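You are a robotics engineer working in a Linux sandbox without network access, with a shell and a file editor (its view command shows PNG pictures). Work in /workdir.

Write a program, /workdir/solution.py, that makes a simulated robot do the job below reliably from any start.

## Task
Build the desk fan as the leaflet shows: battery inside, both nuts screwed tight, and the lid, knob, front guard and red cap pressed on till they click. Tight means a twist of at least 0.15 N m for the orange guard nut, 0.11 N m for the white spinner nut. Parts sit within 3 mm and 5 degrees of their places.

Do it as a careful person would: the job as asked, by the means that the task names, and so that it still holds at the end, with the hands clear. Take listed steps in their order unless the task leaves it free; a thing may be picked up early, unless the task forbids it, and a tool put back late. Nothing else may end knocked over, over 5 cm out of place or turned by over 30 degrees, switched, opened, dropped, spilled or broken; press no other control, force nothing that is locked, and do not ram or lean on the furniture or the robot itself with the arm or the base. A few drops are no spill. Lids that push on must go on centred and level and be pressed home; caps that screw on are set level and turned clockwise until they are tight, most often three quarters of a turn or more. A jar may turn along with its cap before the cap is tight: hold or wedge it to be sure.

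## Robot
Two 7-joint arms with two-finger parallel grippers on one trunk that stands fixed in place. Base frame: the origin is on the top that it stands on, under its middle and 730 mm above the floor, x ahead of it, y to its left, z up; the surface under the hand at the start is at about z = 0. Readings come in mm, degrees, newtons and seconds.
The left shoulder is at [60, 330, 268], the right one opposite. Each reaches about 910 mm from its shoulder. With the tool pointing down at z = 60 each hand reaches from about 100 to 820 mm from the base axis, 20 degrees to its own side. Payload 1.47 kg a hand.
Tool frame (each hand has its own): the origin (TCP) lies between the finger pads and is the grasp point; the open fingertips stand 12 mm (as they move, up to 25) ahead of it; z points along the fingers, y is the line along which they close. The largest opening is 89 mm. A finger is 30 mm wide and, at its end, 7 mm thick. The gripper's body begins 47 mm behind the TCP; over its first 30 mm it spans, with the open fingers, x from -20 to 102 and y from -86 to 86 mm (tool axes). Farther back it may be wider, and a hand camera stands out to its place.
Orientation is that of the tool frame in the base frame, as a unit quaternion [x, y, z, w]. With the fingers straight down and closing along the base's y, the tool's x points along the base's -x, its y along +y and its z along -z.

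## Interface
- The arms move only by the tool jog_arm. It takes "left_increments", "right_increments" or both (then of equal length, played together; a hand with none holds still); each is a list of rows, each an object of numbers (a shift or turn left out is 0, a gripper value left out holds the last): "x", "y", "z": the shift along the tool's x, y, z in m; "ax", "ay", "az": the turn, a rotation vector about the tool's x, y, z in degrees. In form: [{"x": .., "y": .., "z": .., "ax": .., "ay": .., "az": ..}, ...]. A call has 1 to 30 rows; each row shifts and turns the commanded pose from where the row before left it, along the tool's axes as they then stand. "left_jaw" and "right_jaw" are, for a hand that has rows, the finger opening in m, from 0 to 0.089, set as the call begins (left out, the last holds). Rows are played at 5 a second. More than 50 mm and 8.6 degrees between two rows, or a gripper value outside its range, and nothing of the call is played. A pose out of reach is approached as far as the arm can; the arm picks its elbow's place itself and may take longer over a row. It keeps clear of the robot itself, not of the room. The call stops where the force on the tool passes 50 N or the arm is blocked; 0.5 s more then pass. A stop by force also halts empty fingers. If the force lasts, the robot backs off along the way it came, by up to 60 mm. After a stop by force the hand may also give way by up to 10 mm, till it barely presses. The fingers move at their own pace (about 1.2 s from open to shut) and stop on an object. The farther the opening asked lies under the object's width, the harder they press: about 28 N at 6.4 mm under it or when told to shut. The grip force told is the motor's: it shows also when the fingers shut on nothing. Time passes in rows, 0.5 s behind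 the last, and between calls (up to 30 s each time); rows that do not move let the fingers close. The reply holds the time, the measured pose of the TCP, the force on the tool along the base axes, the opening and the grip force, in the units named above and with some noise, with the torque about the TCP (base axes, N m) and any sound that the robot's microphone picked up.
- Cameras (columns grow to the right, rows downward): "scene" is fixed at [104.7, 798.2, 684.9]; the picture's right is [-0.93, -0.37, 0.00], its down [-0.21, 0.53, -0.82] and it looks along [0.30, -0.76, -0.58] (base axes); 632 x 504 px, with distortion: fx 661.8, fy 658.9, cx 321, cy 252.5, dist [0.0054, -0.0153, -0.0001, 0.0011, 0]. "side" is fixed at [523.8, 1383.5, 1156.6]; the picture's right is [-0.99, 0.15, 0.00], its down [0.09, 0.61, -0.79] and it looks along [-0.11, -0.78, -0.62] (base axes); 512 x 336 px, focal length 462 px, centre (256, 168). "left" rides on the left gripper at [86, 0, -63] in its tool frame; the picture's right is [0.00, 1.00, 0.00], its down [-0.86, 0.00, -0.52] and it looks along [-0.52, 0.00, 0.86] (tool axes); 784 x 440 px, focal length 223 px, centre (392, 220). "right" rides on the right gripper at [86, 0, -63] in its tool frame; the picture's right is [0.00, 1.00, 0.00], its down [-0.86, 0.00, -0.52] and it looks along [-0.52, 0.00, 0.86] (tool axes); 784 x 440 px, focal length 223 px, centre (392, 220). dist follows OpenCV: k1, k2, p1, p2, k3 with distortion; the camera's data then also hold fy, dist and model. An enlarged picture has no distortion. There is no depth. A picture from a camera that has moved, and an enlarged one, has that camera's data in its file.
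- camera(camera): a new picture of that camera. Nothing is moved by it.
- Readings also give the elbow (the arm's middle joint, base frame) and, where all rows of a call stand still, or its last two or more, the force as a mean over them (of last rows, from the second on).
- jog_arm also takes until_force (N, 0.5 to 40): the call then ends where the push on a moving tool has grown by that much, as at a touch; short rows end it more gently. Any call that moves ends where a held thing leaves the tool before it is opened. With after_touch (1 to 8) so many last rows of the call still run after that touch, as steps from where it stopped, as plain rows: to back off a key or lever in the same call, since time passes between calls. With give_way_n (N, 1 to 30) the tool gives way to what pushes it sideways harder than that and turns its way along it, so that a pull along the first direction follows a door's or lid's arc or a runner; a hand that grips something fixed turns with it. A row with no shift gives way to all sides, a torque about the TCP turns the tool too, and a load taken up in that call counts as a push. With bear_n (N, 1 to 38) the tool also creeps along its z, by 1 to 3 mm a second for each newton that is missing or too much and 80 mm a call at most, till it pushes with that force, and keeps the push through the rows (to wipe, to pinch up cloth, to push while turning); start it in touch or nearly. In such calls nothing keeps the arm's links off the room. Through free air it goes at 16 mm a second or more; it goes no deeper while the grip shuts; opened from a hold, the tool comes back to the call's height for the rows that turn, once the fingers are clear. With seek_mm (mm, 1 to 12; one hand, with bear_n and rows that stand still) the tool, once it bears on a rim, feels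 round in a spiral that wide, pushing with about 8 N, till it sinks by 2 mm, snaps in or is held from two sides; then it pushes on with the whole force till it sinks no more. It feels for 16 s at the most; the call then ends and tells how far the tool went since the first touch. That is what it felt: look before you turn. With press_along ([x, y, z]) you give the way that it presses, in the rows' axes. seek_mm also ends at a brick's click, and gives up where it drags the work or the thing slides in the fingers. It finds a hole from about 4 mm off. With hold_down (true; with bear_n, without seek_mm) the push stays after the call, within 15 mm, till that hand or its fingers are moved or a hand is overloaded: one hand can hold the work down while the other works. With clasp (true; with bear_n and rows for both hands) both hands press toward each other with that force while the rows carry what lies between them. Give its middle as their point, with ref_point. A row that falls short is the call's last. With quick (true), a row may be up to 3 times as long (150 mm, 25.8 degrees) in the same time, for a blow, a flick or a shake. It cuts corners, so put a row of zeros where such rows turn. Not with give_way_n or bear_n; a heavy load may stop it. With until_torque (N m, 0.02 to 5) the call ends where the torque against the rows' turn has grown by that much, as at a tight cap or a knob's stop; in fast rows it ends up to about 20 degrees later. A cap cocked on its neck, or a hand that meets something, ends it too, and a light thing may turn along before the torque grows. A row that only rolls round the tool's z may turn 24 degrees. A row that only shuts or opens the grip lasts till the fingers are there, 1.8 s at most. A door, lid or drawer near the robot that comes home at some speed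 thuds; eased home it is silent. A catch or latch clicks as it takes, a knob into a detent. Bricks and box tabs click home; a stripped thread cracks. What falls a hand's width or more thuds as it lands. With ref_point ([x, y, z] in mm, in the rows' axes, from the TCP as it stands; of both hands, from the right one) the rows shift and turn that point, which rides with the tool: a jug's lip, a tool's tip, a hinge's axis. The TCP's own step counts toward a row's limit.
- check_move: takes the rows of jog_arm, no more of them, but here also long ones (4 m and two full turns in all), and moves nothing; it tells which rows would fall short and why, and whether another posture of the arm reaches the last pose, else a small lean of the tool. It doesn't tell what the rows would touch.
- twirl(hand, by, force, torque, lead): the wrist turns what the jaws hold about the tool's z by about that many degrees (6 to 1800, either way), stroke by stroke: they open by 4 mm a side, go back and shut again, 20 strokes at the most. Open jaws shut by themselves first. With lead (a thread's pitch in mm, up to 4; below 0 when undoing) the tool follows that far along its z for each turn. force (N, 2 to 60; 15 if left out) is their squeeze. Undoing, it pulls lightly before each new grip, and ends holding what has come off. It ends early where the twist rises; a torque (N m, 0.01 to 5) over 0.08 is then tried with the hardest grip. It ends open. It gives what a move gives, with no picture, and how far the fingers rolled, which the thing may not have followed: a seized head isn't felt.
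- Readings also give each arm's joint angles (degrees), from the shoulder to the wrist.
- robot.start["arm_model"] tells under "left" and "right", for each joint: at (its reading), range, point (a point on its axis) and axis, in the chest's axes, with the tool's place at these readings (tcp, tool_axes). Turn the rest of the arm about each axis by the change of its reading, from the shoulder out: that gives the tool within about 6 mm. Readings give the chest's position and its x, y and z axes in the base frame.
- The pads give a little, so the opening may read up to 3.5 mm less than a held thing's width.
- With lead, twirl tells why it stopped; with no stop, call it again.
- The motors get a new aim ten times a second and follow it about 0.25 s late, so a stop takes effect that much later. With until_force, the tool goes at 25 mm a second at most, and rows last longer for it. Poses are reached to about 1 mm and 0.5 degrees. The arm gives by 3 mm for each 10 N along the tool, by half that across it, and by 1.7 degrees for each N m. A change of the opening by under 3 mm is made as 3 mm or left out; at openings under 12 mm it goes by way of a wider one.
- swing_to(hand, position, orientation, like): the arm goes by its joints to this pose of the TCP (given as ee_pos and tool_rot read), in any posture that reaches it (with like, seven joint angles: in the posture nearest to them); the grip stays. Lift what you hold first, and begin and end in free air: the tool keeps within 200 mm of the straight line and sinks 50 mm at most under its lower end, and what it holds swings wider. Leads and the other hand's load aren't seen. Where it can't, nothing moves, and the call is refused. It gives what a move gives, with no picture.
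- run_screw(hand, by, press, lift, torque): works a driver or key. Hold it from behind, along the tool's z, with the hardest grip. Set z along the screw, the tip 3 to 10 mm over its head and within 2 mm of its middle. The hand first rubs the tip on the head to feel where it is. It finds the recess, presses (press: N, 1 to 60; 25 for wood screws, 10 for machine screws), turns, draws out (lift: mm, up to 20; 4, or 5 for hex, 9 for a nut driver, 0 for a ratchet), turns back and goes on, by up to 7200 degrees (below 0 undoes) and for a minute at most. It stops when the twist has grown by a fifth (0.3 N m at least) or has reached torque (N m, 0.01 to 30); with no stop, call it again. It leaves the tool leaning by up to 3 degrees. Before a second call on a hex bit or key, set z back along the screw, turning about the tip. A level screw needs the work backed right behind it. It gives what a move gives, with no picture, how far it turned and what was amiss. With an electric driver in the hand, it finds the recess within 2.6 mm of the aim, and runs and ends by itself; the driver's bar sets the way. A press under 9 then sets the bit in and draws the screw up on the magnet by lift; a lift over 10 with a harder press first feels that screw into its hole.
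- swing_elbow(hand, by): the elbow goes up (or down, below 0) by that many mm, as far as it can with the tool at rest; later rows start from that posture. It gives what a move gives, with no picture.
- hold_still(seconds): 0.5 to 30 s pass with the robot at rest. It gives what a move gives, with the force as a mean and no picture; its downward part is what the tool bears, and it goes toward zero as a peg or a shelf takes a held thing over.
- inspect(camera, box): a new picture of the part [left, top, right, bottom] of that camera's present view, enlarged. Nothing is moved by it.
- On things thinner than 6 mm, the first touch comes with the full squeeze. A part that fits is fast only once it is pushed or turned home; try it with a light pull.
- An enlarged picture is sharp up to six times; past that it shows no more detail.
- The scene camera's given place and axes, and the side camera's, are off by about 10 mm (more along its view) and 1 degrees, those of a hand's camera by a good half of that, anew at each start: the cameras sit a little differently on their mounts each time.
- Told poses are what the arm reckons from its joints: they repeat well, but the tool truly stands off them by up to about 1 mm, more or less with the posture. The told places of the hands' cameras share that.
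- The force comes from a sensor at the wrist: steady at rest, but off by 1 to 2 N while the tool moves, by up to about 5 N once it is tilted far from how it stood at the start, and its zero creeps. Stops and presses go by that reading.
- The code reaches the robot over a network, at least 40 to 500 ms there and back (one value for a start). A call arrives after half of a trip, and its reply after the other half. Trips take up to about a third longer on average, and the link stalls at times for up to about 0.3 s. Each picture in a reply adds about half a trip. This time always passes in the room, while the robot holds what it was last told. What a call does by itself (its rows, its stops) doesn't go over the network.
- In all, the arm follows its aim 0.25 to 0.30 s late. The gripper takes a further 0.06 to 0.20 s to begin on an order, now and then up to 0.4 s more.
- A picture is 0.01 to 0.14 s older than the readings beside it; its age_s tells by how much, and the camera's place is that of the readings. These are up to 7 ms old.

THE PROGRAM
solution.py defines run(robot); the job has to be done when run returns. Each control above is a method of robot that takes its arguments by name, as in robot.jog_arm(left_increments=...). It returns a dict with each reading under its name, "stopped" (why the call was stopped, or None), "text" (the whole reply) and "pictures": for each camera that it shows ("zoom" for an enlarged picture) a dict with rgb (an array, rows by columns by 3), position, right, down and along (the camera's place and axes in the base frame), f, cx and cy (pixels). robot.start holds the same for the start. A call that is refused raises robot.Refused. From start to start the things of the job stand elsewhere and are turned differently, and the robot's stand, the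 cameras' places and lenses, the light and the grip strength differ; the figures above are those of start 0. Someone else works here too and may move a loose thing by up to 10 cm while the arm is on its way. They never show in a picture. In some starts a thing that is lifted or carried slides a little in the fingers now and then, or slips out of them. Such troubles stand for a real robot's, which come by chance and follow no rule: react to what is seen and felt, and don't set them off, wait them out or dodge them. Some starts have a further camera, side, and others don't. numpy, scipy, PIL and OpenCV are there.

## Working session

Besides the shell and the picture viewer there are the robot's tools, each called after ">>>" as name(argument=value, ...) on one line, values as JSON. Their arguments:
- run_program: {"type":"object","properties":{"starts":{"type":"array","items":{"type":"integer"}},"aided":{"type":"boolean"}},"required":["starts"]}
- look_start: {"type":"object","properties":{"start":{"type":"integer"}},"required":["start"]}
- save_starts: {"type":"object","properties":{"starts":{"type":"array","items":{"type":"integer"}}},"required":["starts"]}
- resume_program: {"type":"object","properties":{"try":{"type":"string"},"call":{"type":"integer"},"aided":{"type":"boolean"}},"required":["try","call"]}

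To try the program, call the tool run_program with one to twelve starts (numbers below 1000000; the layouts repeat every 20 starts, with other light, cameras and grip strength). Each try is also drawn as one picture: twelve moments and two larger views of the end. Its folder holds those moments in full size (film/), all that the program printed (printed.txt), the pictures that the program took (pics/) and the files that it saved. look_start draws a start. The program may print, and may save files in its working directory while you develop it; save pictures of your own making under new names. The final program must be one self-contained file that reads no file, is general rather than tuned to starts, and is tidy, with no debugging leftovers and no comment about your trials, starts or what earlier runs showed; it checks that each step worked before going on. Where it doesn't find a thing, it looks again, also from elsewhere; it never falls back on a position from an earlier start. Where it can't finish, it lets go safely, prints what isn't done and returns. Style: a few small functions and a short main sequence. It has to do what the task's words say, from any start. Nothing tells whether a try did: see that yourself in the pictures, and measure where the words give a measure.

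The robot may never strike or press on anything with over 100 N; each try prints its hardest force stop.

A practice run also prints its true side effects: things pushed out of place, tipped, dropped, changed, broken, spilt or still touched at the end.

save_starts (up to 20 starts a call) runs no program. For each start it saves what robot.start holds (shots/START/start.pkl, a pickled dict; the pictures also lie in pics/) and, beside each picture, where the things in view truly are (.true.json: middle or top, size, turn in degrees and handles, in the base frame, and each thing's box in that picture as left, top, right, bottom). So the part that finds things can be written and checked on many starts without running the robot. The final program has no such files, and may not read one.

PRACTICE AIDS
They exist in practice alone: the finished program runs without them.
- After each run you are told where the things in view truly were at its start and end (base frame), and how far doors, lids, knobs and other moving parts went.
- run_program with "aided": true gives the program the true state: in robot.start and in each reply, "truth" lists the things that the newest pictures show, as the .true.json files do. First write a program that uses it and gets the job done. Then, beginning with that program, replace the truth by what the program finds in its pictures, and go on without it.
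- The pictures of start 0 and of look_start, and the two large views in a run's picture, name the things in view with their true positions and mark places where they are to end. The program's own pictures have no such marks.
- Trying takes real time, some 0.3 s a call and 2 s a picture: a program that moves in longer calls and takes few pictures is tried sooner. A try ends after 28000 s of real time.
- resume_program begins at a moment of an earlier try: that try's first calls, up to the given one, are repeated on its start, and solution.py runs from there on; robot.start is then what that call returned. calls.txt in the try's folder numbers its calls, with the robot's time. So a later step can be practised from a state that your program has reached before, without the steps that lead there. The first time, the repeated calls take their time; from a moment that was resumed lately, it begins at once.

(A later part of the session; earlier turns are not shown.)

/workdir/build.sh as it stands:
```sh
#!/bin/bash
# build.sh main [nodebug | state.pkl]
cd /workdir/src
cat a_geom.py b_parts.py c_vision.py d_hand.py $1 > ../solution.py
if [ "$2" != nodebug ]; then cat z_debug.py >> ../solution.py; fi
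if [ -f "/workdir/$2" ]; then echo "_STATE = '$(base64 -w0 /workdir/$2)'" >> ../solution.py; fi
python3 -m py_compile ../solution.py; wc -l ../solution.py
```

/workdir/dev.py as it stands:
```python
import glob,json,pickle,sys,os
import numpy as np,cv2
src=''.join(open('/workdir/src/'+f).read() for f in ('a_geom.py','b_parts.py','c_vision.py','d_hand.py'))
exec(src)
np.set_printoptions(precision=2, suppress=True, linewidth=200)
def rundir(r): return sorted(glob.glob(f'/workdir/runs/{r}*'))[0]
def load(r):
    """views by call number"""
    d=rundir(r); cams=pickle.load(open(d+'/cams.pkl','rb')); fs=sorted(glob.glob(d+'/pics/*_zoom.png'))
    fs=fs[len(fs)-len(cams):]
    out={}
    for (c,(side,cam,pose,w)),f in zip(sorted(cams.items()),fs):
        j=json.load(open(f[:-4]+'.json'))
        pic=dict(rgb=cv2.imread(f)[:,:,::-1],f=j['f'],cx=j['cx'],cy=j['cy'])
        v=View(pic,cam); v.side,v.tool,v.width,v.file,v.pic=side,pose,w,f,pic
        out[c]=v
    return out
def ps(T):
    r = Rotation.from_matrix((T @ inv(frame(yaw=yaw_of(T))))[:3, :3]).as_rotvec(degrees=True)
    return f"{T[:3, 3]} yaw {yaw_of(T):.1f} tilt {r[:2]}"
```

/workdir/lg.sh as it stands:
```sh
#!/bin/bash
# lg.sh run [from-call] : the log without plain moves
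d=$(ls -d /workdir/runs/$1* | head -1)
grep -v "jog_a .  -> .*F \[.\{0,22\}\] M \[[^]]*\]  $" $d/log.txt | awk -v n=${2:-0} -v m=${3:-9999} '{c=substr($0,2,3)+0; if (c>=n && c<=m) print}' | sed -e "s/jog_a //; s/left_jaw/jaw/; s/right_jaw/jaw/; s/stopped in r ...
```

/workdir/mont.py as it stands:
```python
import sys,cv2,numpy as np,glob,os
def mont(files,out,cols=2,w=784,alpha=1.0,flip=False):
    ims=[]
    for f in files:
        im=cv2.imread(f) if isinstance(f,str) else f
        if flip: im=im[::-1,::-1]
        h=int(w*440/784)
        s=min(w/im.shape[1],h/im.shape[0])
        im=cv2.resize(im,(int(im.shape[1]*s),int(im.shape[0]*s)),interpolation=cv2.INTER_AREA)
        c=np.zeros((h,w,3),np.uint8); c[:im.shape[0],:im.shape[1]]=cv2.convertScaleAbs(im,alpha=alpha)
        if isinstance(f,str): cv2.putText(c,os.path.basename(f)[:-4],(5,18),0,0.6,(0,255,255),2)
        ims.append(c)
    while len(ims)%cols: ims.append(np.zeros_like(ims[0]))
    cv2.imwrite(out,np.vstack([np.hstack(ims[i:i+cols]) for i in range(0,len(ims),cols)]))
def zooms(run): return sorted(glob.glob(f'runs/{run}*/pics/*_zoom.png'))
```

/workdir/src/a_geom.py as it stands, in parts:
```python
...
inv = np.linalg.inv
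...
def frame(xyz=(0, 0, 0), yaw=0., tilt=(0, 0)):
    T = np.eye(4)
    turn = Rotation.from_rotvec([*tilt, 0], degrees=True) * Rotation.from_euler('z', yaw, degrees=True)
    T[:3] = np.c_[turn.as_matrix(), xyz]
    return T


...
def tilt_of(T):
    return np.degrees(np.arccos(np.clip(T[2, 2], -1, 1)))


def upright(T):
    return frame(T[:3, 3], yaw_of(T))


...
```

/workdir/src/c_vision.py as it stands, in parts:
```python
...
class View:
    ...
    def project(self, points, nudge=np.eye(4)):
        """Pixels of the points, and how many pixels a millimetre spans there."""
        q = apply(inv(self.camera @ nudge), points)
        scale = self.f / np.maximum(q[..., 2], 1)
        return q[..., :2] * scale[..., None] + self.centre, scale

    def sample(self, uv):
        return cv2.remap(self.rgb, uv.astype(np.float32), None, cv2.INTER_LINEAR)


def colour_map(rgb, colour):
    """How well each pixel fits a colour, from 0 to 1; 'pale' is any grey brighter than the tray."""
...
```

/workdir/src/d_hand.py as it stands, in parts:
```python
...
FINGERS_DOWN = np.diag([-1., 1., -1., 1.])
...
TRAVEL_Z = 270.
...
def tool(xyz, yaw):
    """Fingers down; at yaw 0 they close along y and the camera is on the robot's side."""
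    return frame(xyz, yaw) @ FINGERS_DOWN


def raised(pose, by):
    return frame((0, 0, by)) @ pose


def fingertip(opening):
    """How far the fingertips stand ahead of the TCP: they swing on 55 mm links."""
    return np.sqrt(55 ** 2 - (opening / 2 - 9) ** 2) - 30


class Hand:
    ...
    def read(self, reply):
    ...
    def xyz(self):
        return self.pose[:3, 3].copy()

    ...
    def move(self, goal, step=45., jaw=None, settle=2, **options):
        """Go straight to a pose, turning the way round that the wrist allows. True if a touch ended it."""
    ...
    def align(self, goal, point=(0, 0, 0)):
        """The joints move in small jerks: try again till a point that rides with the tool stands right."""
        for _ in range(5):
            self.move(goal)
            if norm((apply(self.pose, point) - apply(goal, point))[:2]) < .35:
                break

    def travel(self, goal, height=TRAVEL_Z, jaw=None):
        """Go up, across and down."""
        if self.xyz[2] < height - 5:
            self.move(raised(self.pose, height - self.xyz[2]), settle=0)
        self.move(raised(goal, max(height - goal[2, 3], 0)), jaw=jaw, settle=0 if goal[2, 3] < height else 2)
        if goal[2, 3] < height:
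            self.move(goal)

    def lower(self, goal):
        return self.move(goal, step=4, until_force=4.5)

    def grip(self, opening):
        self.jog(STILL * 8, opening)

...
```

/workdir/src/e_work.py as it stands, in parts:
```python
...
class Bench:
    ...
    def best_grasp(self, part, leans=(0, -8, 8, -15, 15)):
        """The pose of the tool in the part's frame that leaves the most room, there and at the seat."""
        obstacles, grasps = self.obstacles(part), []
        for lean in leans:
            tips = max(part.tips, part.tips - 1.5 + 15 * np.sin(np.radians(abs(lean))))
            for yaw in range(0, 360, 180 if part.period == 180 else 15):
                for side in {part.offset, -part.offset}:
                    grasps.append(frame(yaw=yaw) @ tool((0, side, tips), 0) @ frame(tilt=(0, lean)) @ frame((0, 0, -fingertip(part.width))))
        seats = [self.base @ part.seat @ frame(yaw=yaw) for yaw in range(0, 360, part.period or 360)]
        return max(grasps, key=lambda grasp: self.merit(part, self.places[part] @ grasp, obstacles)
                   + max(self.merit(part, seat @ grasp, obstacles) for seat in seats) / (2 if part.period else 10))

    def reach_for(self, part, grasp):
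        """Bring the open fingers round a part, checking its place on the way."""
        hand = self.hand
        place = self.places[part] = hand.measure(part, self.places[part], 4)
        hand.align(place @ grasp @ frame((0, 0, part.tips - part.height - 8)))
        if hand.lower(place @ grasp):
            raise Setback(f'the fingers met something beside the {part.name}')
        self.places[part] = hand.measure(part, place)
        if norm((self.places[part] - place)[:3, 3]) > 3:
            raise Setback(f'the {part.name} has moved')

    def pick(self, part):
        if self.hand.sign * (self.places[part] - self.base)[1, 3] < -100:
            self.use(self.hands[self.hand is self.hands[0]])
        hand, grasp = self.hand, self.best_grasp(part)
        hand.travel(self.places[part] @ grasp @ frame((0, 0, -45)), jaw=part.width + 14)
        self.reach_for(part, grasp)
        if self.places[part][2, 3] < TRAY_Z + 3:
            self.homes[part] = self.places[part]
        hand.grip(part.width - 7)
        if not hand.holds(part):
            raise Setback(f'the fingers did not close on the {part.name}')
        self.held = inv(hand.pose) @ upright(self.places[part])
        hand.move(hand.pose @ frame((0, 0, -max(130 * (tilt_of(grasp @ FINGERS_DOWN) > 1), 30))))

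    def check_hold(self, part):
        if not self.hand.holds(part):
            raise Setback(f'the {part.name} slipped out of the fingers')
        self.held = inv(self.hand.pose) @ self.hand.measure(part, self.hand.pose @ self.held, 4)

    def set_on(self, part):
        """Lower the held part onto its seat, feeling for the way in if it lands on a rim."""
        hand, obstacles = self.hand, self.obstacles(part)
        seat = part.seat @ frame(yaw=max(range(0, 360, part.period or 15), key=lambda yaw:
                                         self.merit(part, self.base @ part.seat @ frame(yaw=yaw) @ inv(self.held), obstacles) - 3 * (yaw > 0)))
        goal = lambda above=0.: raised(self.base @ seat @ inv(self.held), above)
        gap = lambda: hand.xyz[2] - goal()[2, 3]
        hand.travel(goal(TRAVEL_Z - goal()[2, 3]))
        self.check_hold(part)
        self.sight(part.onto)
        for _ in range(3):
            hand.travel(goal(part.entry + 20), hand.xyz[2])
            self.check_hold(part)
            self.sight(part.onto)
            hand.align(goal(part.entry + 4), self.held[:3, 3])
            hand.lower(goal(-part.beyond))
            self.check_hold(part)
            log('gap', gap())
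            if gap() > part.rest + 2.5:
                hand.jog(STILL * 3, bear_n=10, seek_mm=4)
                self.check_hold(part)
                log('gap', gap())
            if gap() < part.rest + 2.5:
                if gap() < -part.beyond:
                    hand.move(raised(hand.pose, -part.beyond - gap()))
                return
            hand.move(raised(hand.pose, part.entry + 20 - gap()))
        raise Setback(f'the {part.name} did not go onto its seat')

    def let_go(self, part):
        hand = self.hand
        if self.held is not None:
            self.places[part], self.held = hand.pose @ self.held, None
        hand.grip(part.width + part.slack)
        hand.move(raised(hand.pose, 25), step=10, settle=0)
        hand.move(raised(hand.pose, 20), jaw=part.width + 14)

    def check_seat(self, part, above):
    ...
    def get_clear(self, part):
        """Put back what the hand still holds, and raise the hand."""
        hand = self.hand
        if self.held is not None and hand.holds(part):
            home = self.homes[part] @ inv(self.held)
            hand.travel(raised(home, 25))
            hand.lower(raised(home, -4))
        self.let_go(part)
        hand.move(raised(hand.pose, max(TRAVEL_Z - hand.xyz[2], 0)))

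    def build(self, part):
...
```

View /workdir/v/a.png

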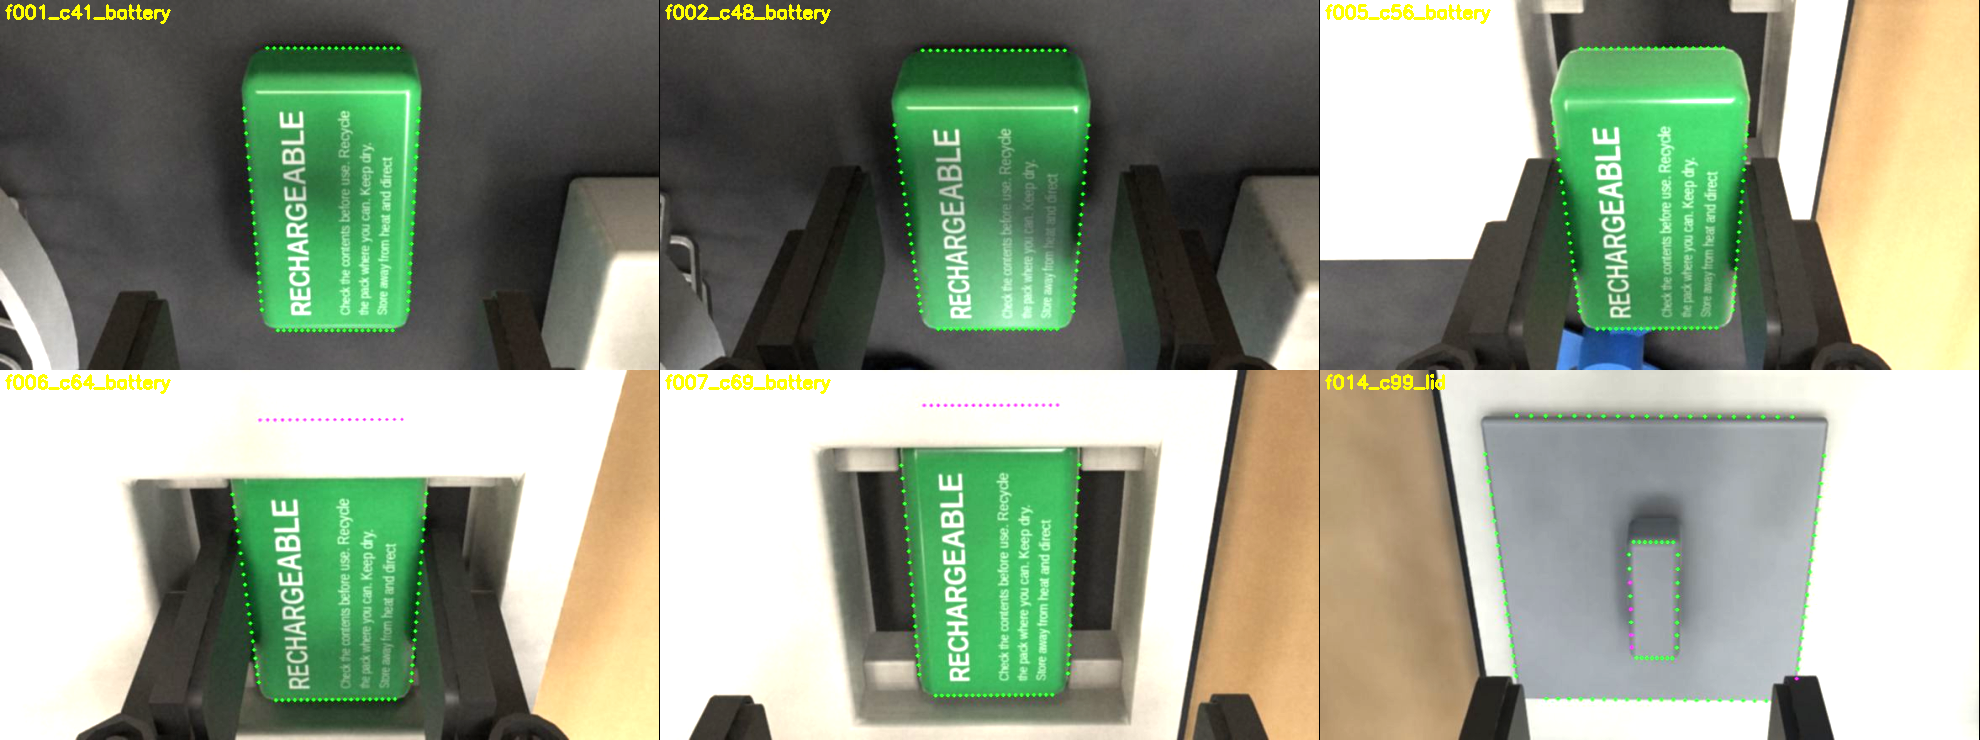

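```bash
cd /workdir && python3 - <<'EOF'
p='src/d_hand.py'; s=open(p).read()
a=s.index('    def travel('); b=s.index('    def lower(')
s=s[:a]+'''    def rise(self):
        if self.xyz[2] < TRAVEL_Z - 5:
            self.move(backed(self.pose, TRAVEL_Z - self.xyz[2]), settle=0)

    def travel(self, goal, jaw=None):
        """Go up, across and down."""
        self.rise()
        if goal[2, 3] < TRAVEL_Z - 5:
            self.move(backed(goal, TRAVEL_Z - goal[2, 3]), jaw=jaw, settle=0)
        self.move(goal, jaw=jaw)

'''+s[b:]
s=s.replace('''def fingertip(''','''def backed(pose, by):
    return pose @ frame((0, 0, -by))


def fingertip(''')
open(p,'w').write(s)
p='src/e_work.py'; s=open(p).read()
s=s.replace("inv(hand.pose) @ upright(self.places[part])","inv(hand.pose) @ self.places[part]")
s=s.replace("        hand.move(hand.pose @ frame((0, 0, -max(130 * (tilt_of(grasp @ FINGERS_DOWN) > 1), 30))))\n","        hand.move(backed(hand.pose, 30), step=20)\n        self.check_hold(part)\n")
s=s.replace("hand.travel(self.places[part] @ grasp @ frame((0, 0, -45)), jaw=part.width + 14)","hand.travel(backed(self.places[part] @ grasp, 45), jaw=part.width + 14)")
s=s.replace("hand.align(place @ grasp @ frame((0, 0, part.tips - part.height - 8)))","hand.align(backed(place @ grasp, part.height - part.tips + 8))")
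s=s.replace("grasps.append(frame(yaw=yaw) @ tool((0, side, tips), 0) @ frame(tilt=(0, lean)) @ frame((0, 0, -fingertip(part.width))))","grasps.append(backed(frame(yaw=yaw) @ tool((0, side, tips), 0) @ frame(tilt=(0, lean)), fingertip(part.width)))")
s=s.replace("""            hand.travel(goal(part.entry + 20), hand.xyz[2])
""","""            hand.move(goal(max(gap(), part.entry + 20)), settle=0)
            hand.move(goal(part.entry + 20))
""")
s=s.replace("""            hand.move(raised(hand.pose, part.entry + 20 - gap()))
""","")
s=s.replace("""        hand.grip(part.width + part.slack)
        hand.move(raised(hand.pose, 25), step=10, settle=0)
        hand.move(raised(hand.pose, 20), jaw=part.width + 14)
""","""        hand.grip(max(hand.width, part.width + part.slack))
        if hand.xyz[2] < TRAVEL_Z - 25:
            hand.move(backed(hand.pose, 25), step=10, settle=0)
            hand.move(backed(hand.pose, 20), jaw=part.width + 14)
""")
s=s.replace("        hand.move(raised(hand.pose, max(TRAVEL_Z - hand.xyz[2], 0)))\n","")
open(p,'w').write(s)
EOF
./build.sh e_work.py
```

```text
759 ../solution.py
```

>>> run_program(starts=[1,2,3], aided=true)

```text
start 1: the program ran to its end; ended at 1017 s after 433 calls; force stops 0; side effects: none; picture: runs/020_start1/film.png
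truly, at the start (base frame, mm): desk fan base middle [331.0, -102.0, 85.0], turned -90.0 degrees; green battery pack middle [437.0, 33.0, 14.0], turned 0.0 degrees; white rear guard middle [415.0, 180.0, 24.0], turned -90.0 degrees; blue fan blade middle [287.0, 58.0, 15.0], turned -120.0 degrees; grey battery lid middle [272.0, -254.0, 14.0], turned -90.0 degrees; yellow speed knob middle [262.0, -342.0, 13.0], turned -90.0 degrees; orange guard nut middle [372.0, -237.0, 11.0], turned -90.0 degrees; white spinner nut middle [447.0, -237.0, 15.0], turned -90.0 degrees; blue rimmed front guard middle [414.0, -384.0, 33.0], turned -90.0 degrees; red centre cap middle [262.0, -412.0, 13.0], turned -90.0 degrees; fan leaflet middle [628.0, 214.0, 133.0], turned -89.0 degrees; black parts tray middle [362.0, -102.0, 4.0], turned -90.0 degrees
truly, at the end (base frame, mm): desk fan base middle [334.0, -105.0, 85.0], turned -89.0 degrees; green battery pack middle [272.0, -83.0, 23.0], turned -89.0 degrees; white rear guard middle [402.0, -104.0, 129.0], turned -91.0 degrees; blue fan blade middle [392.0, -98.0, 143.0], turned 155.0 degrees; grey battery lid middle [272.0, -84.0, 43.0], turned -89.0 degrees; yellow speed knob middle [274.0, -158.0, 47.0], turned -102.0 degrees; orange guard nut middle [402.0, -104.0, 119.0], turned 46.0 degrees; white spinner nut middle [402.0, -104.0, 164.0], turned -92.0 degrees; blue rimmed front guard middle [402.0, -104.0, 171.0], turned -90.0 degrees; red centre cap middle [405.0, -149.0, 195.0], turned -107.0 degrees; fan leaflet middle [628.0, 214.0, 133.0], turned -89.0 degrees; black parts tray middle [362.0, -102.0, 4.0], turned -90.0 degrees
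Not done: red cap, because the red cap was not found.

start 2: the program ran to its end; ended at 63 s after 27 calls; force stops 0; side effects: none; picture: runs/020_start2/film.png
truly, at the start (base frame, mm): desk fan base middle [332.0, -52.0, 85.0], turned -90.0 degrees; green battery pack middle [437.0, 84.0, 14.0], turned 0.0 degrees; white rear guard middle [416.0, 231.0, 24.0], turned -90.0 degrees; blue fan blade middle [288.0, 109.0, 15.0], turned -120.0 degrees; grey battery lid middle [273.0, -204.0, 14.0], turned -90.0 degrees; yellow speed knob middle [263.0, -292.0, 13.0], turned -90.0 degrees; orange guard nut middle [373.0, -186.0, 11.0], turned -90.0 degrees; white spinner nut middle [448.0, -186.0, 15.0], turned -90.0 degrees; blue rimmed front guard middle [415.0, -333.0, 33.0], turned -90.0 degrees; red centre cap middle [263.0, -362.0, 13.0], turned -90.0 degrees; black parts tray middle [362.0, -51.0, 4.0], turned -90.0 degrees; fan leaflet middle [635.0, 275.0, 133.0], turned -89.0 degrees
truly, at the end (base frame, mm): desk fan base middle [332.0, -52.0, 85.0], turned -90.0 degrees; green battery pack middle [437.0, 84.0, 14.0], turned 0.0 degrees; white rear guard middle [416.0, 231.0, 24.0], turned -90.0 degrees; blue fan blade middle [288.0, 109.0, 15.0], turned -120.0 degrees; grey battery lid middle [273.0, -204.0, 14.0], turned -90.0 degrees; yellow speed knob middle [263.0, -292.0, 13.0], turned -90.0 degrees; orange guard nut middle [373.0, -186.0, 11.0], turned -90.0 degrees; white spinner nut middle [448.0, -186.0, 15.0], turned -90.0 degrees; blue rimmed front guard middle [415.0, -333.0, 33.0], turned -90.0 degrees; red centre cap middle [263.0, -362.0, 13.0], turned -90.0 degrees; fan leaflet middle [635.0, 275.0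, 133.0], turned -89.0 degrees
Not done: battery, lid, knob, rear guard, guard nut, blade, spinner nut, front guard, red cap, because the hand fell short of its goal.

start 3: the program ran to its end; ended at 689 s after 347 calls; force stops 0; side effects: none; picture: runs/020_start3/film.png
truly, at the start (base frame, mm): desk fan base middle [337.0, -8.0, 85.0], turned -90.0 degrees; green battery pack middle [442.0, 128.0, 14.0], turned 0.0 degrees; white rear guard middle [421.0, 275.0, 24.0], turned -90.0 degrees; blue fan blade middle [293.0, 153.0, 15.0], turned -120.0 degrees; grey battery lid middle [278.0, -160.0, 14.0], turned -90.0 degrees; yellow speed knob middle [268.0, -248.0, 13.0], turned -90.0 degrees; orange guard nut middle [378.0, -143.0, 11.0], turned -90.0 degrees; white spinner nut middle [473.0, -139.0, 15.0], turned -60.0 degrees; blue rimmed front guard middle [420.0, -289.0, 33.0], turned -90.0 degrees; red centre cap middle [269.0, -318.0, 13.0], turned -90.0 degrees; black parts tray middle [368.0, -8.0, 4.0], turned -90.0 degrees; fan leaflet middle [631.0, 310.0, 133.0], turned -90.0 degrees
truly, at the end (base frame, mm): desk fan base middle [337.0, -7.0, 85.0], turned -90.0 degrees; green battery pack middle [276.0, 14.0, 23.0], turned -89.0 degrees; white rear guard middle [423.0, 273.0, 24.0], turned -95.0 degrees; blue fan blade middle [293.0, 153.0, 15.0], turned -120.0 degrees; grey battery lid middle [276.0, 14.0, 43.0], turned -90.0 degrees; yellow speed knob middle [276.0, -60.0, 47.0], turned -89.0 degrees; orange guard nut middle [378.0, -143.0, 11.0], turned -90.0 degrees; white spinner nut middle [473.0, -139.0, 15.0], turned -60.0 degrees; blue rimmed front guard middle [420.0, -289.0, 33.0], turned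 -90.0 degrees; red centre cap middle [269.0, -318.0, 13.0], turned -90.0 degrees; fan leaflet middle [631.0, 310.0, 133.0], turned -90.0 degrees
Not done: rear guard, guard nut, blade, spinner nut, front guard, red cap, because the rear guard could not be fitted.
```

```bash
cd /workdir; tail -qn1 runs/020*/log.txt; tail -8 runs/020_start2/log.txt | cut -c1-260; ./lg.sh 020_start1 | grep -E "=====|gap|seat|SETB|FINAL|heard|twirl|keys" | cut -c1-250
```

```text
[433  1017s] END real 1519
[ 27    63s] END real 55
[347   689s] END real 819
[ 21    47s] jog_a l  -> [622.2, 155.0, 269.2] y-179.8 t0.1 j7 -7 w 88.7 0.2 F [0.4, -0.4, -0.5] M [0.07, 0.06, 0.0]  
[ 22    47s]    fit f012 base [620.24 138.67   0.59] yaw -89.1 tilt [0. 0.] q 0.22 moved [ 2.24  1.67 -3.41] T [332.0, -52.0, 85.0] -90.0 0
[ 22    47s]    fit f016 base [633.1  160.31   4.  ] yaw -43.3 tilt [0. 0.] q 0.13 moved [0.73 0.07 0.  ] T [332.0, -52.0, 85.0] -90.0 0
[ 23    51s] jog_a l  -> [345.6, 199.9, 291.7] y-179.8 t0.5 j7 -15 w 88.7 0.0 F [0.7, -0.2, -0.2] M [0.03, 0.11, 0.0]  
[ 25    55s] jog_a l  -> [119.6, -113.0, 275.5] y54.4 t0.3 j7 -80 w 88.7 0.1 F [0.9, -0.3, 0.5] M [0.04, 0.14, 0.0]  ['left hand out of reach, approached as far as the arm can: row 17 (row 17: the arm would meet the other arm; short by 25.0 mm and 8.0 degrees)
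[ 26    62s] jog_a l  -> [319.4, 421.0, 290.4] y-90.0 t0.1 j7 31 w 88.7 0.1 F [0.5, -0.6, -0.2] M [0.09, 0.07, 0.0]  
[ 27    63s] jog_a l  -> [319.3, 420.9, 290.4] y-90.0 t0.1 j7 31 w 88.7 0.1 F [0.5, -0.5, -0.2] M [0.08, 0.08, 0.0]  
[ 27    63s] END real 55
[ 50 73s] ===== battery
[ 78 123s] gap 23.764421085767843
[ 80 129s] gap 11.375338801815467
[ 89 141s] gap 2.84903770313543
[ 93 147s] seat [0.17 6.68 1.69] 2.293301857026376
[ 93 147s] ===== lid
[123 199s] gap 0.7295984398014355
[127 206s] seat [0.39 0.11 0.96] 1.3386859016619397
[134 219s] r -> [271.4, -82.2, 76.5] y-89.7 t0.2 j7 -40 w 0.0 21.6 F [-4.3, -4.7, 14.7] M [-0.25, 0.18, -0.09] [heard: snap]
[134 219s] keys [stopped, text, heard, truth, pictures] snap
[136 221s] seat [-0.04 0.16 -0.33] 1.0896048749022746
[136 221s] ===== knob
[161 258s] gap 2.1894268594773223
[165 264s] seat [0.22 0.53 1.55] 5.2392302864575715
[165 264s] SETBACK the knob does not sit right
[190 298s] gap 2.650997942868173
[194 304s] seat [-0.28 -2.69 1.09] 0.0
[205 325s] r -> [271.1, -154.2, 79.4] y-90.3 t0.2 j7 -48 w 0.0 22.1 F [-7.7, -10.0, 30.9] M [-0.41, 0.34, 0.02] [heard: snap]
[205 325s] keys [stopped, text, heard, truth, pictures] snap
[207 326s] seat [-0.29 -2.47 -0.33] 0.0
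[207 326s] ===== rear guard
[233 372s] gap -1.986096410393145
[237 378s] seat [ 0.34 -1.01 0.17] 0.0
[237 378s] ===== guard nut
[263 420s] gap 5.470463701850974
[267 427s] seat [0.02 0.34 5.7 ] 0.0
[277 509s] twirl r {hand: right, by: 1080, lead: 1.0, torque: 0.22} -> [398.9, -102.5, 141.9] y59.1 t0.1 j7 152 w 63.6 0.0 F [0.0, 0.7, 0.0] M [-0.09, -0.01, -0.01] [fingers rolled: 1080.0, strokes: 7]
[278 572s] twirl r {hand: right, by: 1080, lead: 1.0, torque: 0.22} -> [399.2, -102.4, 140.4] y58.4 t0.9 j7 153 w 63.6 0.1 F [0.0, 0.2, 0.3] M [-0.01, -0.02, -0.01] [fingers rolled: 900.0, strokes: 6]
[279 598s] twirl r {hand: right, by: 1080, lead: 1.0, torque: 0.22} -> [399.2, -102.5, 139.4] y119.4 t0.3 j7 93 w 63.6 0.0 F [0.1, 0.3, 0.1] M [-0.01, 0.01, -0.01] the twist at the wrist rose to the torque asked for [fingers rolled: 134.0, strokes: 3
[281 600s] seat [0.25 0.83 0.16] 0.0
[281 600s] ===== blade
[307 643s] gap 0.3578160191426889
[311 649s] seat [0.13 0.18 0.8 ] 0.0
[311 649s] ===== spinner nut
[333 684s] gap 15.55367344549569
[335 702s] gap 6.798051571244173
[339 710s] seat [ 2.07 -0.25 6.71] 0.0
[349 790s] twirl r {hand: right, by: 1080, lead: 1.0, torque: 0.16} -> [401.5, -103.4, 186.5] y57.4 t0.5 j7 152 w 37.8 0.1 F [0.1, 0.1, -0.2] M [-0.01, 0.01, -0.01] [fingers rolled: 1050.0, strokes: 7]
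[350 851s] twirl r {hand: right, by: 1080, lead: 1.0, torque: 0.16} -> [401.9, -103.1, 183.5] y57.4 t0.9 j7 151 w 37.8 0.1 F [0.0, -0.1, -0.7] M [0.03, -0.01, -0.01] [fingers rolled: 900.0, strokes: 6]
[351 885s] twirl r {hand: right, by: 1080, lead: 1.0, torque: 0.16} -> [401.4, -104.0, 182.9] y-103.2 t1.0 j7 -46 w 37.4 0.1 F [0.3, 0.0, -0.4] M [0.02, 0.04, -0.01] the twist at the wrist rose to the torque asked for [fingers rolled: 208.0, strokes:
[353 887s] seat [ 1.63 -1.15 0.36] 0.0
[353 887s] ===== front guard
[378 924s] gap 1.5956073767962096
[382 930s] seat [0.36 0.32 1.57] 0.0
[395 954s] r -> [402.3, -103.7, 223.6] y164.7 t0.1 j7 44 w 0.0 22.2 F [-9.1, -5.9, 23.1] M [-0.06, 0.52, 0.0] [heard: snap]
[395 954s] keys [stopped, text, heard, truth, pictures] snap
[397 955s] seat [0.47 0.23 0.44] 0.0
[397 955s] ===== red cap
[409 977s] SETBACK row 12: the held thing left the tool; the commanded pose is now the measured one
```

```bash
cd /workdir && ./lg.sh 020_start2 | cut -c1-200 | head -30;  ./lg.sh 020_start3 | awk '/===== rear/{f=1} f' | cut -c1-220 | head -60
```

```text
[ 6 13s] fit f001 base [335.36 -57.94 8.75] yaw -3.9 tilt [0. 0.] q 0.22 moved [-0.64 3.06 4.75] T [332.0, -52.0, 85.0] -90.0 0
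[ 8 16s] fit f002 base [338.19 -53.71 19.94] yaw -0.1 tilt [0. 0.] q 0.78 moved [ 2.19 -1.71 15.94] T [332.0, -52.0, 85.0] -90.0 0
[ 10 22s] fit f003 base [357.32 -21.38 5.61] yaw -90.2 tilt [0. 0.] q 0.35 moved [-2.68 0.62 1.61] T [332.0, -52.0, 85.0] -90.0 0
[ 12 25s] fit f004 base [356.94 -31.86 -2.38] yaw -90.2 tilt [0. 0.] q 0.38 moved [-3.06 -0.86 -6.38] T [332.0, -52.0, 85.0] -90.0 0
[ 12 25s] fit f008 base [345.29 -41.08 4. ] yaw -46.3 tilt [0. 0.] q 0.12 moved [-1.67 0.15 0. ] T [332.0, -52.0, 85.0] -90.0 0
[ 16 35s] fit f009 base [634.77 202.89 18.41] yaw -10.7 tilt [0. 0.] q 0.22 moved [ 1.77 -0.11 14.41] T [332.0, -52.0, 85.0] -90.0 0
[ 18 38s] fit f010 base [640.52 157.92 3.68] yaw 13.6 tilt [0. 0.] q 0.25 moved [10.52 2.92 -0.32] T [332.0, -52.0, 85.0] -90.0 0
[ 20 44s] fit f011 base [633.97 141.49 22.47] yaw -87.4 tilt [0. 0.] q 0.20 moved [ 9.97 -16.51 18.47] T [332.0, -52.0, 85.0] -90.0 0
[ 22 47s] fit f012 base [620.24 138.67 0.59] yaw -89.1 tilt [0. 0.] q 0.22 moved [ 2.24 1.67 -3.41] T [332.0, -52.0, 85.0] -90.0 0
[ 22 47s] fit f016 base [633.1 160.31 4. ] yaw -43.3 tilt [0. 0.] q 0.13 moved [0.73 0.07 0. ] T [332.0, -52.0, 85.0] -90.0 0
[ 25 55s] l -> [119.6, -113.0, 275.5] y54.4 t0.3 j7 -80 w 88.7 0.1 F [0.9, -0.3, 0.5] M [0.04, 0.14, 0.0] [left hand out of reach, approached as far as the arm can: row 17 (row 17: the arm would meet 
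[ 27 63s] END real 55
[193 386s] ===== rear guard
[196 399s] l {jaw: 0.018} -> [420.6, 358.6, 270.5] y-179.8 t0.3 j7 11 w 18.2 0.0 F [-0.1, -0.9, -0.4] M [0.13, 0.01, 0.01] 
[197 401s] l {jaw: 0.018} -> [420.9, 359.4, 104.7] y-179.8 t0.4 j7 6 w 18.2 0.2 F [0.1, -0.6, -0.6] M [0.1, 0.03, 0.01] 
[198 401s] fit f075 rear guard [420.51 275.05 4.98] yaw 0.2 tilt [ 0.01 -0.36] q 0.93 moved [-0.36 -0. 0.98] T [421.0, 275.0, 24.0] -90.0 0
[198 401s] fit f076 rear guard [420.38 274.83 4.67] yaw 0.2 tilt [0. 0.] q 0.93 moved [-0.13 -0.21 -0.31] T [421.0, 275.0, 24.0] -90.0 0
[201 409s] l {until_force: 4.5} -> [420.5, 358.9, 60.0] y-179.8 t0.5 j7 -1 w 18.2 0.1 F [-0.1, -0.7, -0.4] M [0.11, 0.01, 0.01] 
[202 409s] fit f077 rear guard [419.65 274.92 4.48] yaw 0.2 tilt [ 0.03 -0.36] q 0.90 moved [-0.73 0.08 -0.19] T [421.0, 275.0, 24.0] -90.0 0
[202 409s] fit f078 rear guard [419.54 274.69 4.27] yaw 0.2 tilt [0. 0.] q 0.85 moved [-0.11 -0.23 -0.21] T [421.0, 275.0, 24.0] -90.0 0
[203 413s] l {jaw: 0.0} -> [420.6, 359.0, 60.0] y-179.8 t0.5 j7 -1 w 4.8 26.5 F [-0.2, -0.5, -0.5] M [0.09, 0.0, 0.0] 
[205 415s] fit f079 rear guard [420.31 274.71 34.42] yaw 0.2 tilt [ 0.23 -0.32] q 0.88 moved [ 0.57 0.82 -0.05] T [421.0, 274.0, 54.0] -90.0 0
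[205 415s] fit f080 rear guard [420.07 274.3 33.95] yaw 0.2 tilt [-0. 0.] q 0.84 moved [-0.24 -0.41 -0.47] T [421.0, 274.0, 54.0] -90.0 0
[208 421s] fit f081 rear guard [405.09 -8.46 212.91] yaw 0.3 tilt [ 0.64 -0.16] q 0.88 moved [0.37 0.54 0.03] T [406.0, -9.0, 232.0] -89.0 1
[208 421s] fit f082 rear guard [404.5 -9.1 212.03] yaw 0.4 tilt [0.11 0.23] q 0.75 moved [-0.58 -0.64 -0.88] T [406.0, -9.0, 232.0] -89.0 1
[209 421s] fit f083 base [335.86 -7.14 2.38] yaw -0.5 tilt [0. 0.] q 0.56 moved [-0.44 1.65 -1.62] T [337.0, -7.0, 85.0] -90.0 0
[212 427s] fit f084 rear guard [404.01 -6.18 149.13] yaw -0.7 tilt [ 0.62 -0.8 ] q 0.89 moved [0.65 0.91 0.68] T [405.0, -7.0, 169.0] -90.0 1
[213 427s] fit f085 base [339.83 -4.68 6.63] yaw -0.1 tilt [0. 0.] q 0.44 moved [3.97 2.46 2.63] T [337.0, -7.0, 85.0] -90.0 0
[217 437s] l {until_force: 4.5} -> [409.3, 78.5, 176.9] y-179.9 t1.1 j7 36 w 5.1 26.4 F [-0.1, -0.8, 0.7] M [-0.03, 0.0, 0.02] row 6: TOUCH 
[218 437s] fit f086 rear guard [409.28 -3.62 121.41] yaw 0.1 tilt [ 1. -1.83] q 0.30 moved [ 0.56 2.29 -1.07] T [410.0, -7.0, 148.0] -90.0 5
[218 437s] SETBACK the rear guard is not where it was expected
[222 448s] l {until_force: 4.5} -> [420.8, 358.0, 59.4] y180.0 t0.2 j7 -3 w 4.8 26.8 F [-0.4, -0.4, 0.1] M [0.14, 0.02, 0.01] row 10: TOUCH 
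[223 451s] l {jaw: 0.012} -> [420.8, 358.0, 59.4] y-179.5 t0.2 j7 -3 w 12.2 0.1 F [-0.1, -0.6, -0.4] M [0.09, 0.01, 0.01] 
[225 455s] l {jaw: 0.018} -> [419.9, 358.3, 104.4] y-179.5 t0.2 j7 4 w 17.9 0.1 F [0.1, -0.7, -0.6] M [0.1, 0.03, 0.0] 
[225 455s] CHECKPOINT 225
[226 455s] fit f087 rear guard [420.25 273.89 4.67] yaw 0.0 tilt [ 0.03 -0.35] q 0.94 moved [ 0.42 -0.46 0.86] T [421.0, 273.0, 24.0] -90.0 0
[226 455s] fit f088 rear guard [420.21 273.8 4.57] yaw 0.0 tilt [ 0.17 -0.11] q 0.94 moved [-0.04 -0.1 -0.1 ] T [421.0, 273.0, 24.0] -90.0 0
[228 460s] l {jaw: 0.018} -> [420.4, 356.9, 270.1] y179.9 t0.4 j7 9 w 17.9 0.0 F [0.2, -0.7, -0.5] M [0.11, 0.04, 0.0] 
[229 462s] l {jaw: 0.018} -> [419.2, 357.4, 105.6] y180.0 t0.2 j7 4 w 17.9 0.0 F [0.0, -0.6, -0.4] M [0.1, 0.01, 0.01] 
[230 462s] fit f089 rear guard [420.28 274.09 4.49] yaw 0.0 tilt [ 0.01 -0.35] q 0.93 moved [ 0.07 0.29 -0.08] T [421.0, 273.0, 24.0] -90.0 0
[230 462s] fit f090 rear guard [420.25 274. 4.41] yaw 0.0 tilt [ 0.17 -0.11] q 0.93 moved [-0.03 -0.09 -0.08] T [421.0, 273.0, 24.0] -90.0 0
[232 468s] l {until_force: 4.5} -> [420.1, 358.0, 60.1] y179.9 t0.3 j7 -2 w 17.9 0.1 F [-0.1, -0.8, -0.6] M [0.14, 0.0, 0.01] 
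[233 468s] fit f091 rear guard [419.93 273.87 4.2 ] yaw 0.0 tilt [ 0.02 -0.33] q 0.90 moved [-0.32 -0.13 -0.21] T [421.0, 273.0, 24.0] -90.0 0
[233 468s] fit f092 rear guard [419.93 273.84 4.23] yaw 0.0 tilt [ 0.17 -0.11] q 0.89 moved [-0. -0.03 0.04] T [421.0, 273.0, 24.0] -90.0 0
[234 472s] l {jaw: 0.0} -> [420.1, 358.0, 60.2] y179.9 t0.3 j7 -2 w 4.8 26.2 F [-0.3, -0.6, -0.2] M [0.11, 0.0, 0.0] 
[236 474s] fit f093 rear guard [419.44 274.46 34.04] yaw 0.0 tilt [ 0.23 -0.36] q 0.88 moved [-0.89 0.61 -0.03] T [420.0, 274.0, 54.0] -90.0 0
[236 474s] fit f094 rear guard [419.39 274.28 33.92] yaw 0.0 tilt [ 0.28 -0.11] q 0.88 moved [-0.04 -0.17 -0.12] T [420.0, 274.0, 54.0] -90.0 0
[239 480s] fit f095 rear guard [408.33 -4.91 214.02] yaw 0.1 tilt [ 0.35 -0.32] q 0.88 moved [-0.03 0.33 -0.44] T [409.0, -5.0, 234.0] -90.0 0
[239 480s] fit f096 rear guard [408.1 -5.28 213.58] yaw 0.1 tilt [ 0.05 -0.11] q 0.86 moved [-0.23 -0.36 -0.43] T [409.0, -5.0, 234.0] -90.0 0
[240 480s] fit f097 base [341.85 -3.85 9.15] yaw -0.3 tilt [0. 0.] q 0.54 moved [2.03 0.83 5.15] T [337.0, -7.0, 85.0] -90.0 0
[243 486s] fit f098 rear guard [410.3 -3.84 149.01] yaw -0.3 tilt [ 0.3 -0.46] q 0.89 moved [0.16 0.67 0.13] T [411.0, -5.0, 169.0] -91.0 0
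[243 486s] fit f099 rear guard [409.74 -4.41 148.21] yaw -0.3 tilt [-0.29 -0.22] q 0.77 moved [-0.56 -0.57 -0.8 ] T [411.0, -5.0, 169.0] -91.0 0
[244 486s] fit f100 base [340.44 -3.67 2.13] yaw -0.3 tilt [0. 0.] q 0.42 moved [-1.42 0.17 -1.87] T [337.0, -7.0, 85.0] -90.0 0
[249 498s] l {until_force: 4.5} -> [410.4, 80.8, 174.9] y179.0 t0.5 j7 34 w 5.1 26.4 F [-2.1, -0.7, 0.5] M [-0.03, 0.13, -0.17] row 7: TOUCH 
[250 498s] fit f101 rear guard [409.09 -2.47 118.24] yaw -0.9 tilt [-0.12 -2.55] q 0.35 moved [ 2.15 1.04 -0.03] T [408.0, -4.0, 146.0] -92.0 5
[250 498s] SETBACK the rear guard is not where it was expected
[254 509s] l {until_force: 4.5} -> [421.7, 357.2, 60.4] y179.9 t0.3 j7 -2 w 4.8 26.5 F [-0.2, -0.5, -0.6] M [0.1, 0.0, 0.0] row 10: TOUCH 
[255 512s] l {jaw: 0.012} -> [421.7, 357.1, 60.3] y180.0 t0.4 j7 -2 w 12.2 0.0 F [-0.2, -0.4, -0.2] M [0.07, 0.0, 0.01] 
[257 516s] l {jaw: 0.018} -> [422.2, 356.3, 105.3] y180.0 t0.4 j7 3 w 17.9 0.1 F [-0.2, -0.6, -0.3] M [0.08, 0.0, 0.01] 
[257 516s] CHECKPOINT 257
[258 516s] fit f102 rear guard [420.65 273.39 4.74] yaw 0.0 tilt [ 0.01 -0.35] q 0.94 moved [ 0.72 -0.15 1.99] T [421.0, 273.0, 24.0] -91.0 0
[258 516s] fit f103 rear guard [420.61 273.3 4.65] yaw 0.0 tilt [ 0.17 -0.11] q 0.94 moved [-0.04 -0.09 -0.09] T [421.0, 273.0, 24.0] -91.0 0
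[260 521s] l {jaw: 0.018} -> [420.2, 357.0, 269.7] y179.9 t0.4 j7 7 w 17.9 0.2 F [-0.2, -0.6, -0.1] M [0.08, -0.01, 0.01] 
[261 523s] l {jaw: 0.018} -> [420.9, 356.1, 105.5] y179.9 t0.4 j7 2 w 17.9 0.2 F [-0.1, -0.6, -0.3] M [0.08, 0.0, 0.02] 
[262 523s] fit f104 rear guard [420.68 273.51 4.77] yaw 0.0 tilt [ 0.01 -0.36] q 0.94 moved [0.07 0.22 0.13] T [421.0, 273.0, 24.0] -91.0 0
[262 523s] fit f105 rear guard [420.63 273.43 4.67] yaw 0.0 tilt [ 0.17 -0.11] q 0.94 moved [-0.04 -0.09 -0.1 ] T [421.0, 273.0, 24.0] -91.0 0
[266 533s] l {until_force: 4.5} -> [420.5, 357.0, 60.1] y179.9 t0.1 j7 -3 w 17.9 0.0 F [-0.1, -0.3, 0.0] M [0.05, 0.02, 0.01] 
[267 533s] fit f106 rear guard [420.23 273.5 4.26] yaw 0.0 tilt [ 0. -0.36] q 0.91 moved [-0.41 0.07 -0.41] T [421.0, 273.0, 24.0] -91.0 0
[267 533s] fit f107 rear guard [420.22 273.44 4.27] yaw 0.0 tilt [ 0.17 -0.11] q 0.89 moved [-0.01 -0.06 0.01] T [421.0, 273.0, 24.0] -91.0 0
[268 537s] l {jaw: 0.0} -> [420.5, 357.1, 60.1] y-179.8 t0.3 j7 -2 w 4.8 26.1 F [0.0, -0.2, -0.1] M [0.04, -0.01, 0.03] 
[270 539s] fit f108 rear guard [419.28 273.7 33.98] yaw 0.0 tilt [ 0.23 -0.37] q 0.88 moved [-0.73 0.16 -0.2 ] T [420.0, 273.0, 54.0] -92.0 0
[270 539s] fit f109 rear guard [419.17 273.44 33.73] yaw 0.0 tilt [ 0.17 -0.11] q 0.88 moved [-0.11 -0.26 -0.25] T [420.0, 273.0, 54.0] -92.0 0
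```

```bash
cd /workdir && awk '/===== red/{f=1} f' runs/020_start1/log.txt | cut -c1-260 | head -24; sed -n 400,412p runs/020_start1/calls.txt | cut -c1-200
```

```text
[397   955s] ===== red cap
[398   957s] jog_a r  -> [400.4, -104.4, 270.3] y164.6 t0.3 j7 43 w 57.7 0.2 F [0.1, -0.2, -0.9] M [0.05, 0.01, -0.01]  
[399   960s] jog_a r {'right_jaw': 0.052} -> [263.1, -412.9, 269.5] y165.3 t0.2 j7 3 w 51.5 0.1 F [0.0, -0.2, -0.7] M [0.04, -0.01, -0.01]  
[400   962s] jog_a r {'right_jaw': 0.052} -> [262.0, -413.4, 82.9] y164.8 t0.3 j7 4 w 51.5 0.0 F [0.2, 0.1, -0.6] M [0.0, 0.02, -0.01]  
[401   962s]    fit f183 red cap [ 262.19 -411.78    4.  ] yaw 0.1 tilt [-0.22 -0.97] q 1.00 moved [ 0.27  0.73 -0.  ] T [263.0, -412.0, 13.0] -90.0 0
[401   962s]    fit f184 red cap [ 261.85 -411.69    3.67] yaw 0.1 tilt [0. 0.] q 1.00 moved [-0.34  0.09 -0.33] T [263.0, -412.0, 13.0] -90.0 0
[402   964s] jog_a r  -> [262.0, -411.9, 53.7] y165.4 t0.2 j7 4 w 51.5 0.0 F [0.2, -0.2, -0.6] M [0.04, 0.01, -0.01]  
[403   967s] jog_a r {'until_force': 4.5} -> [262.1, -411.7, 37.4] y164.9 t0.2 j7 5 w 51.5 0.0 F [0.5, -0.2, -0.6] M [0.05, 0.06, -0.01]  
[404   967s]    fit f185 red cap [ 261.29 -411.28    3.61] yaw 0.1 tilt [-0.01  0.71] q 1.00 moved [-0.56  0.41 -0.06] T [263.0, -412.0, 13.0] -90.0 0
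[404   967s]    fit f186 red cap [ 261.73 -411.37    3.93] yaw 0.1 tilt [0. 0.] q 1.00 moved [ 0.45 -0.09  0.33] T [263.0, -412.0, 13.0] -90.0 0
[405   970s] jog_a r {'right_jaw': 0.031} -> [262.1, -411.8, 37.4] y164.8 t0.3 j7 4 w 37.1 16.4 F [0.7, 0.1, -0.8] M [0.02, 0.09, 0.0]  
[406   972s] jog_a r  -> [262.5, -412.2, 67.0] y164.8 t0.3 j7 4 w 37.1 16.4 F [0.1, -0.1, -0.9] M [0.02, 0.0, 0.0]  
[407   972s]    fit f187 red cap [ 261.36 -411.7    32.77] yaw 0.1 tilt [0.02 0.98] q 0.98 moved [-0.78  0.07 -0.76] T [263.0, -412.0, 43.0] -90.0 0
[407   972s]    fit f188 red cap [ 262.02 -411.82   33.26] yaw 0.1 tilt [ 0. -0.] q 0.93 moved [ 0.66 -0.12  0.49] T [263.0, -412.0, 43.0] -90.0 0
[408   974s] jog_a r  -> [261.9, -412.6, 269.8] y164.8 t0.0 j7 4 w 37.1 16.4 F [0.4, -0.6, -1.0] M [0.1, 0.04, -0.01]  
[409   977s] jog_a r  -> [401.3, -104.1, 270.8] y164.8 t0.3 j7 43 w 27.7 0.0 F [0.5, -0.4, -1.0] M [0.06, 0.05, -0.02] stopped in row 12 (right hand): the held thing left the tool 
[409   977s] SETBACK stopped in row 12 (right hand): the held thing left the tool; the commanded pose is now the measured one
[410   979s] jog_a r {'right_jaw': 0.046} -> [401.2, -103.8, 270.6] y164.8 t0.3 j7 43 w 45.6 0.0 F [0.2, -0.2, -0.8] M [0.04, 0.01, -0.02]  
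[410   979s] CHECKPOINT 410
[411   979s]    fit f189 red cap [ 413.38 -106.26  246.89] yaw 0.0 tilt [ -0.68 -12.49] q 0.47 moved [12.69 -2.62  9.83] T [405.0, -149.0, 195.0] -107.0 3
[412   986s] jog_a r  -> [332.9, -104.2, 289.4] y0.0 t0.4 j7 -141 w 45.6 0.1 F [0.0, -0.4, -0.8] M [0.08, -0.01, 0.0]  
[414   989s] jog_a r  -> [332.9, -303.9, 289.6] y-0.1 t0.3 j7 -163 w 45.6 0.1 F [0.2, -0.1, -0.6] M [0.04, 0.03, -0.01]  
[416   995s] jog_a r  -> [348.8, -304.7, 290.2] y179.8 t0.3 j7 -7 w 45.6 0.1 F [0.6, -0.4, -0.7] M [0.07, 0.07, 0.0]  
[418   995s]    fit f190 red cap [364.51  12.37   4.  ] yaw 1.0 tilt [0. 0.] q 0.13 moved [-1.61 -0.36  0.  ] T [405.0, -149.0, 195.0] -107.0 3
400 962.1 s jog_arm
401 962.3 s inspect
402 964.2 s jog_arm
403 966.7 s jog_arm
404 966.9 s inspect
405 969.7 s jog_arm
406 971.6 s jog_arm
407 971.8 s inspect
408 974.0 s jog_arm
409 976.8 s jog_arm
410 979.3 s jog_arm
411 979.5 s inspect
412 985.9 s jog_arm
```

```bash
cd /workdir && cat > t1.py <<'EOF'
exec(open('dev.py').read())
from mont import *
V=load('020_start2'); print(list(V))
ims=[]
for c in list(V)[:5]:
    v=V[c]; ims.append(v.pic['rgb'][:,:,::-1].copy())
    xs,ys=np.arange(332-200,332+200,1.),np.arange(-52-200,-52+200,1.)
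    x,y=np.meshgrid(xs,ys)
    top=v.sample(v.project(np.dstack([x,y,x*0+37]))[0])
    m=colour_map(top,'pale')
    ims.append(np.hstack([top[:,:,::-1],np.dstack([m*255]*3)]).astype(np.uint8))
mont(ims,'v/a.png',cols=4,w=500,alpha=1.)
EOF
python3 t1.py
```

```text
[4, 6, 8, 10, 12, 14, 16, 18, 20, 22, 24]
```

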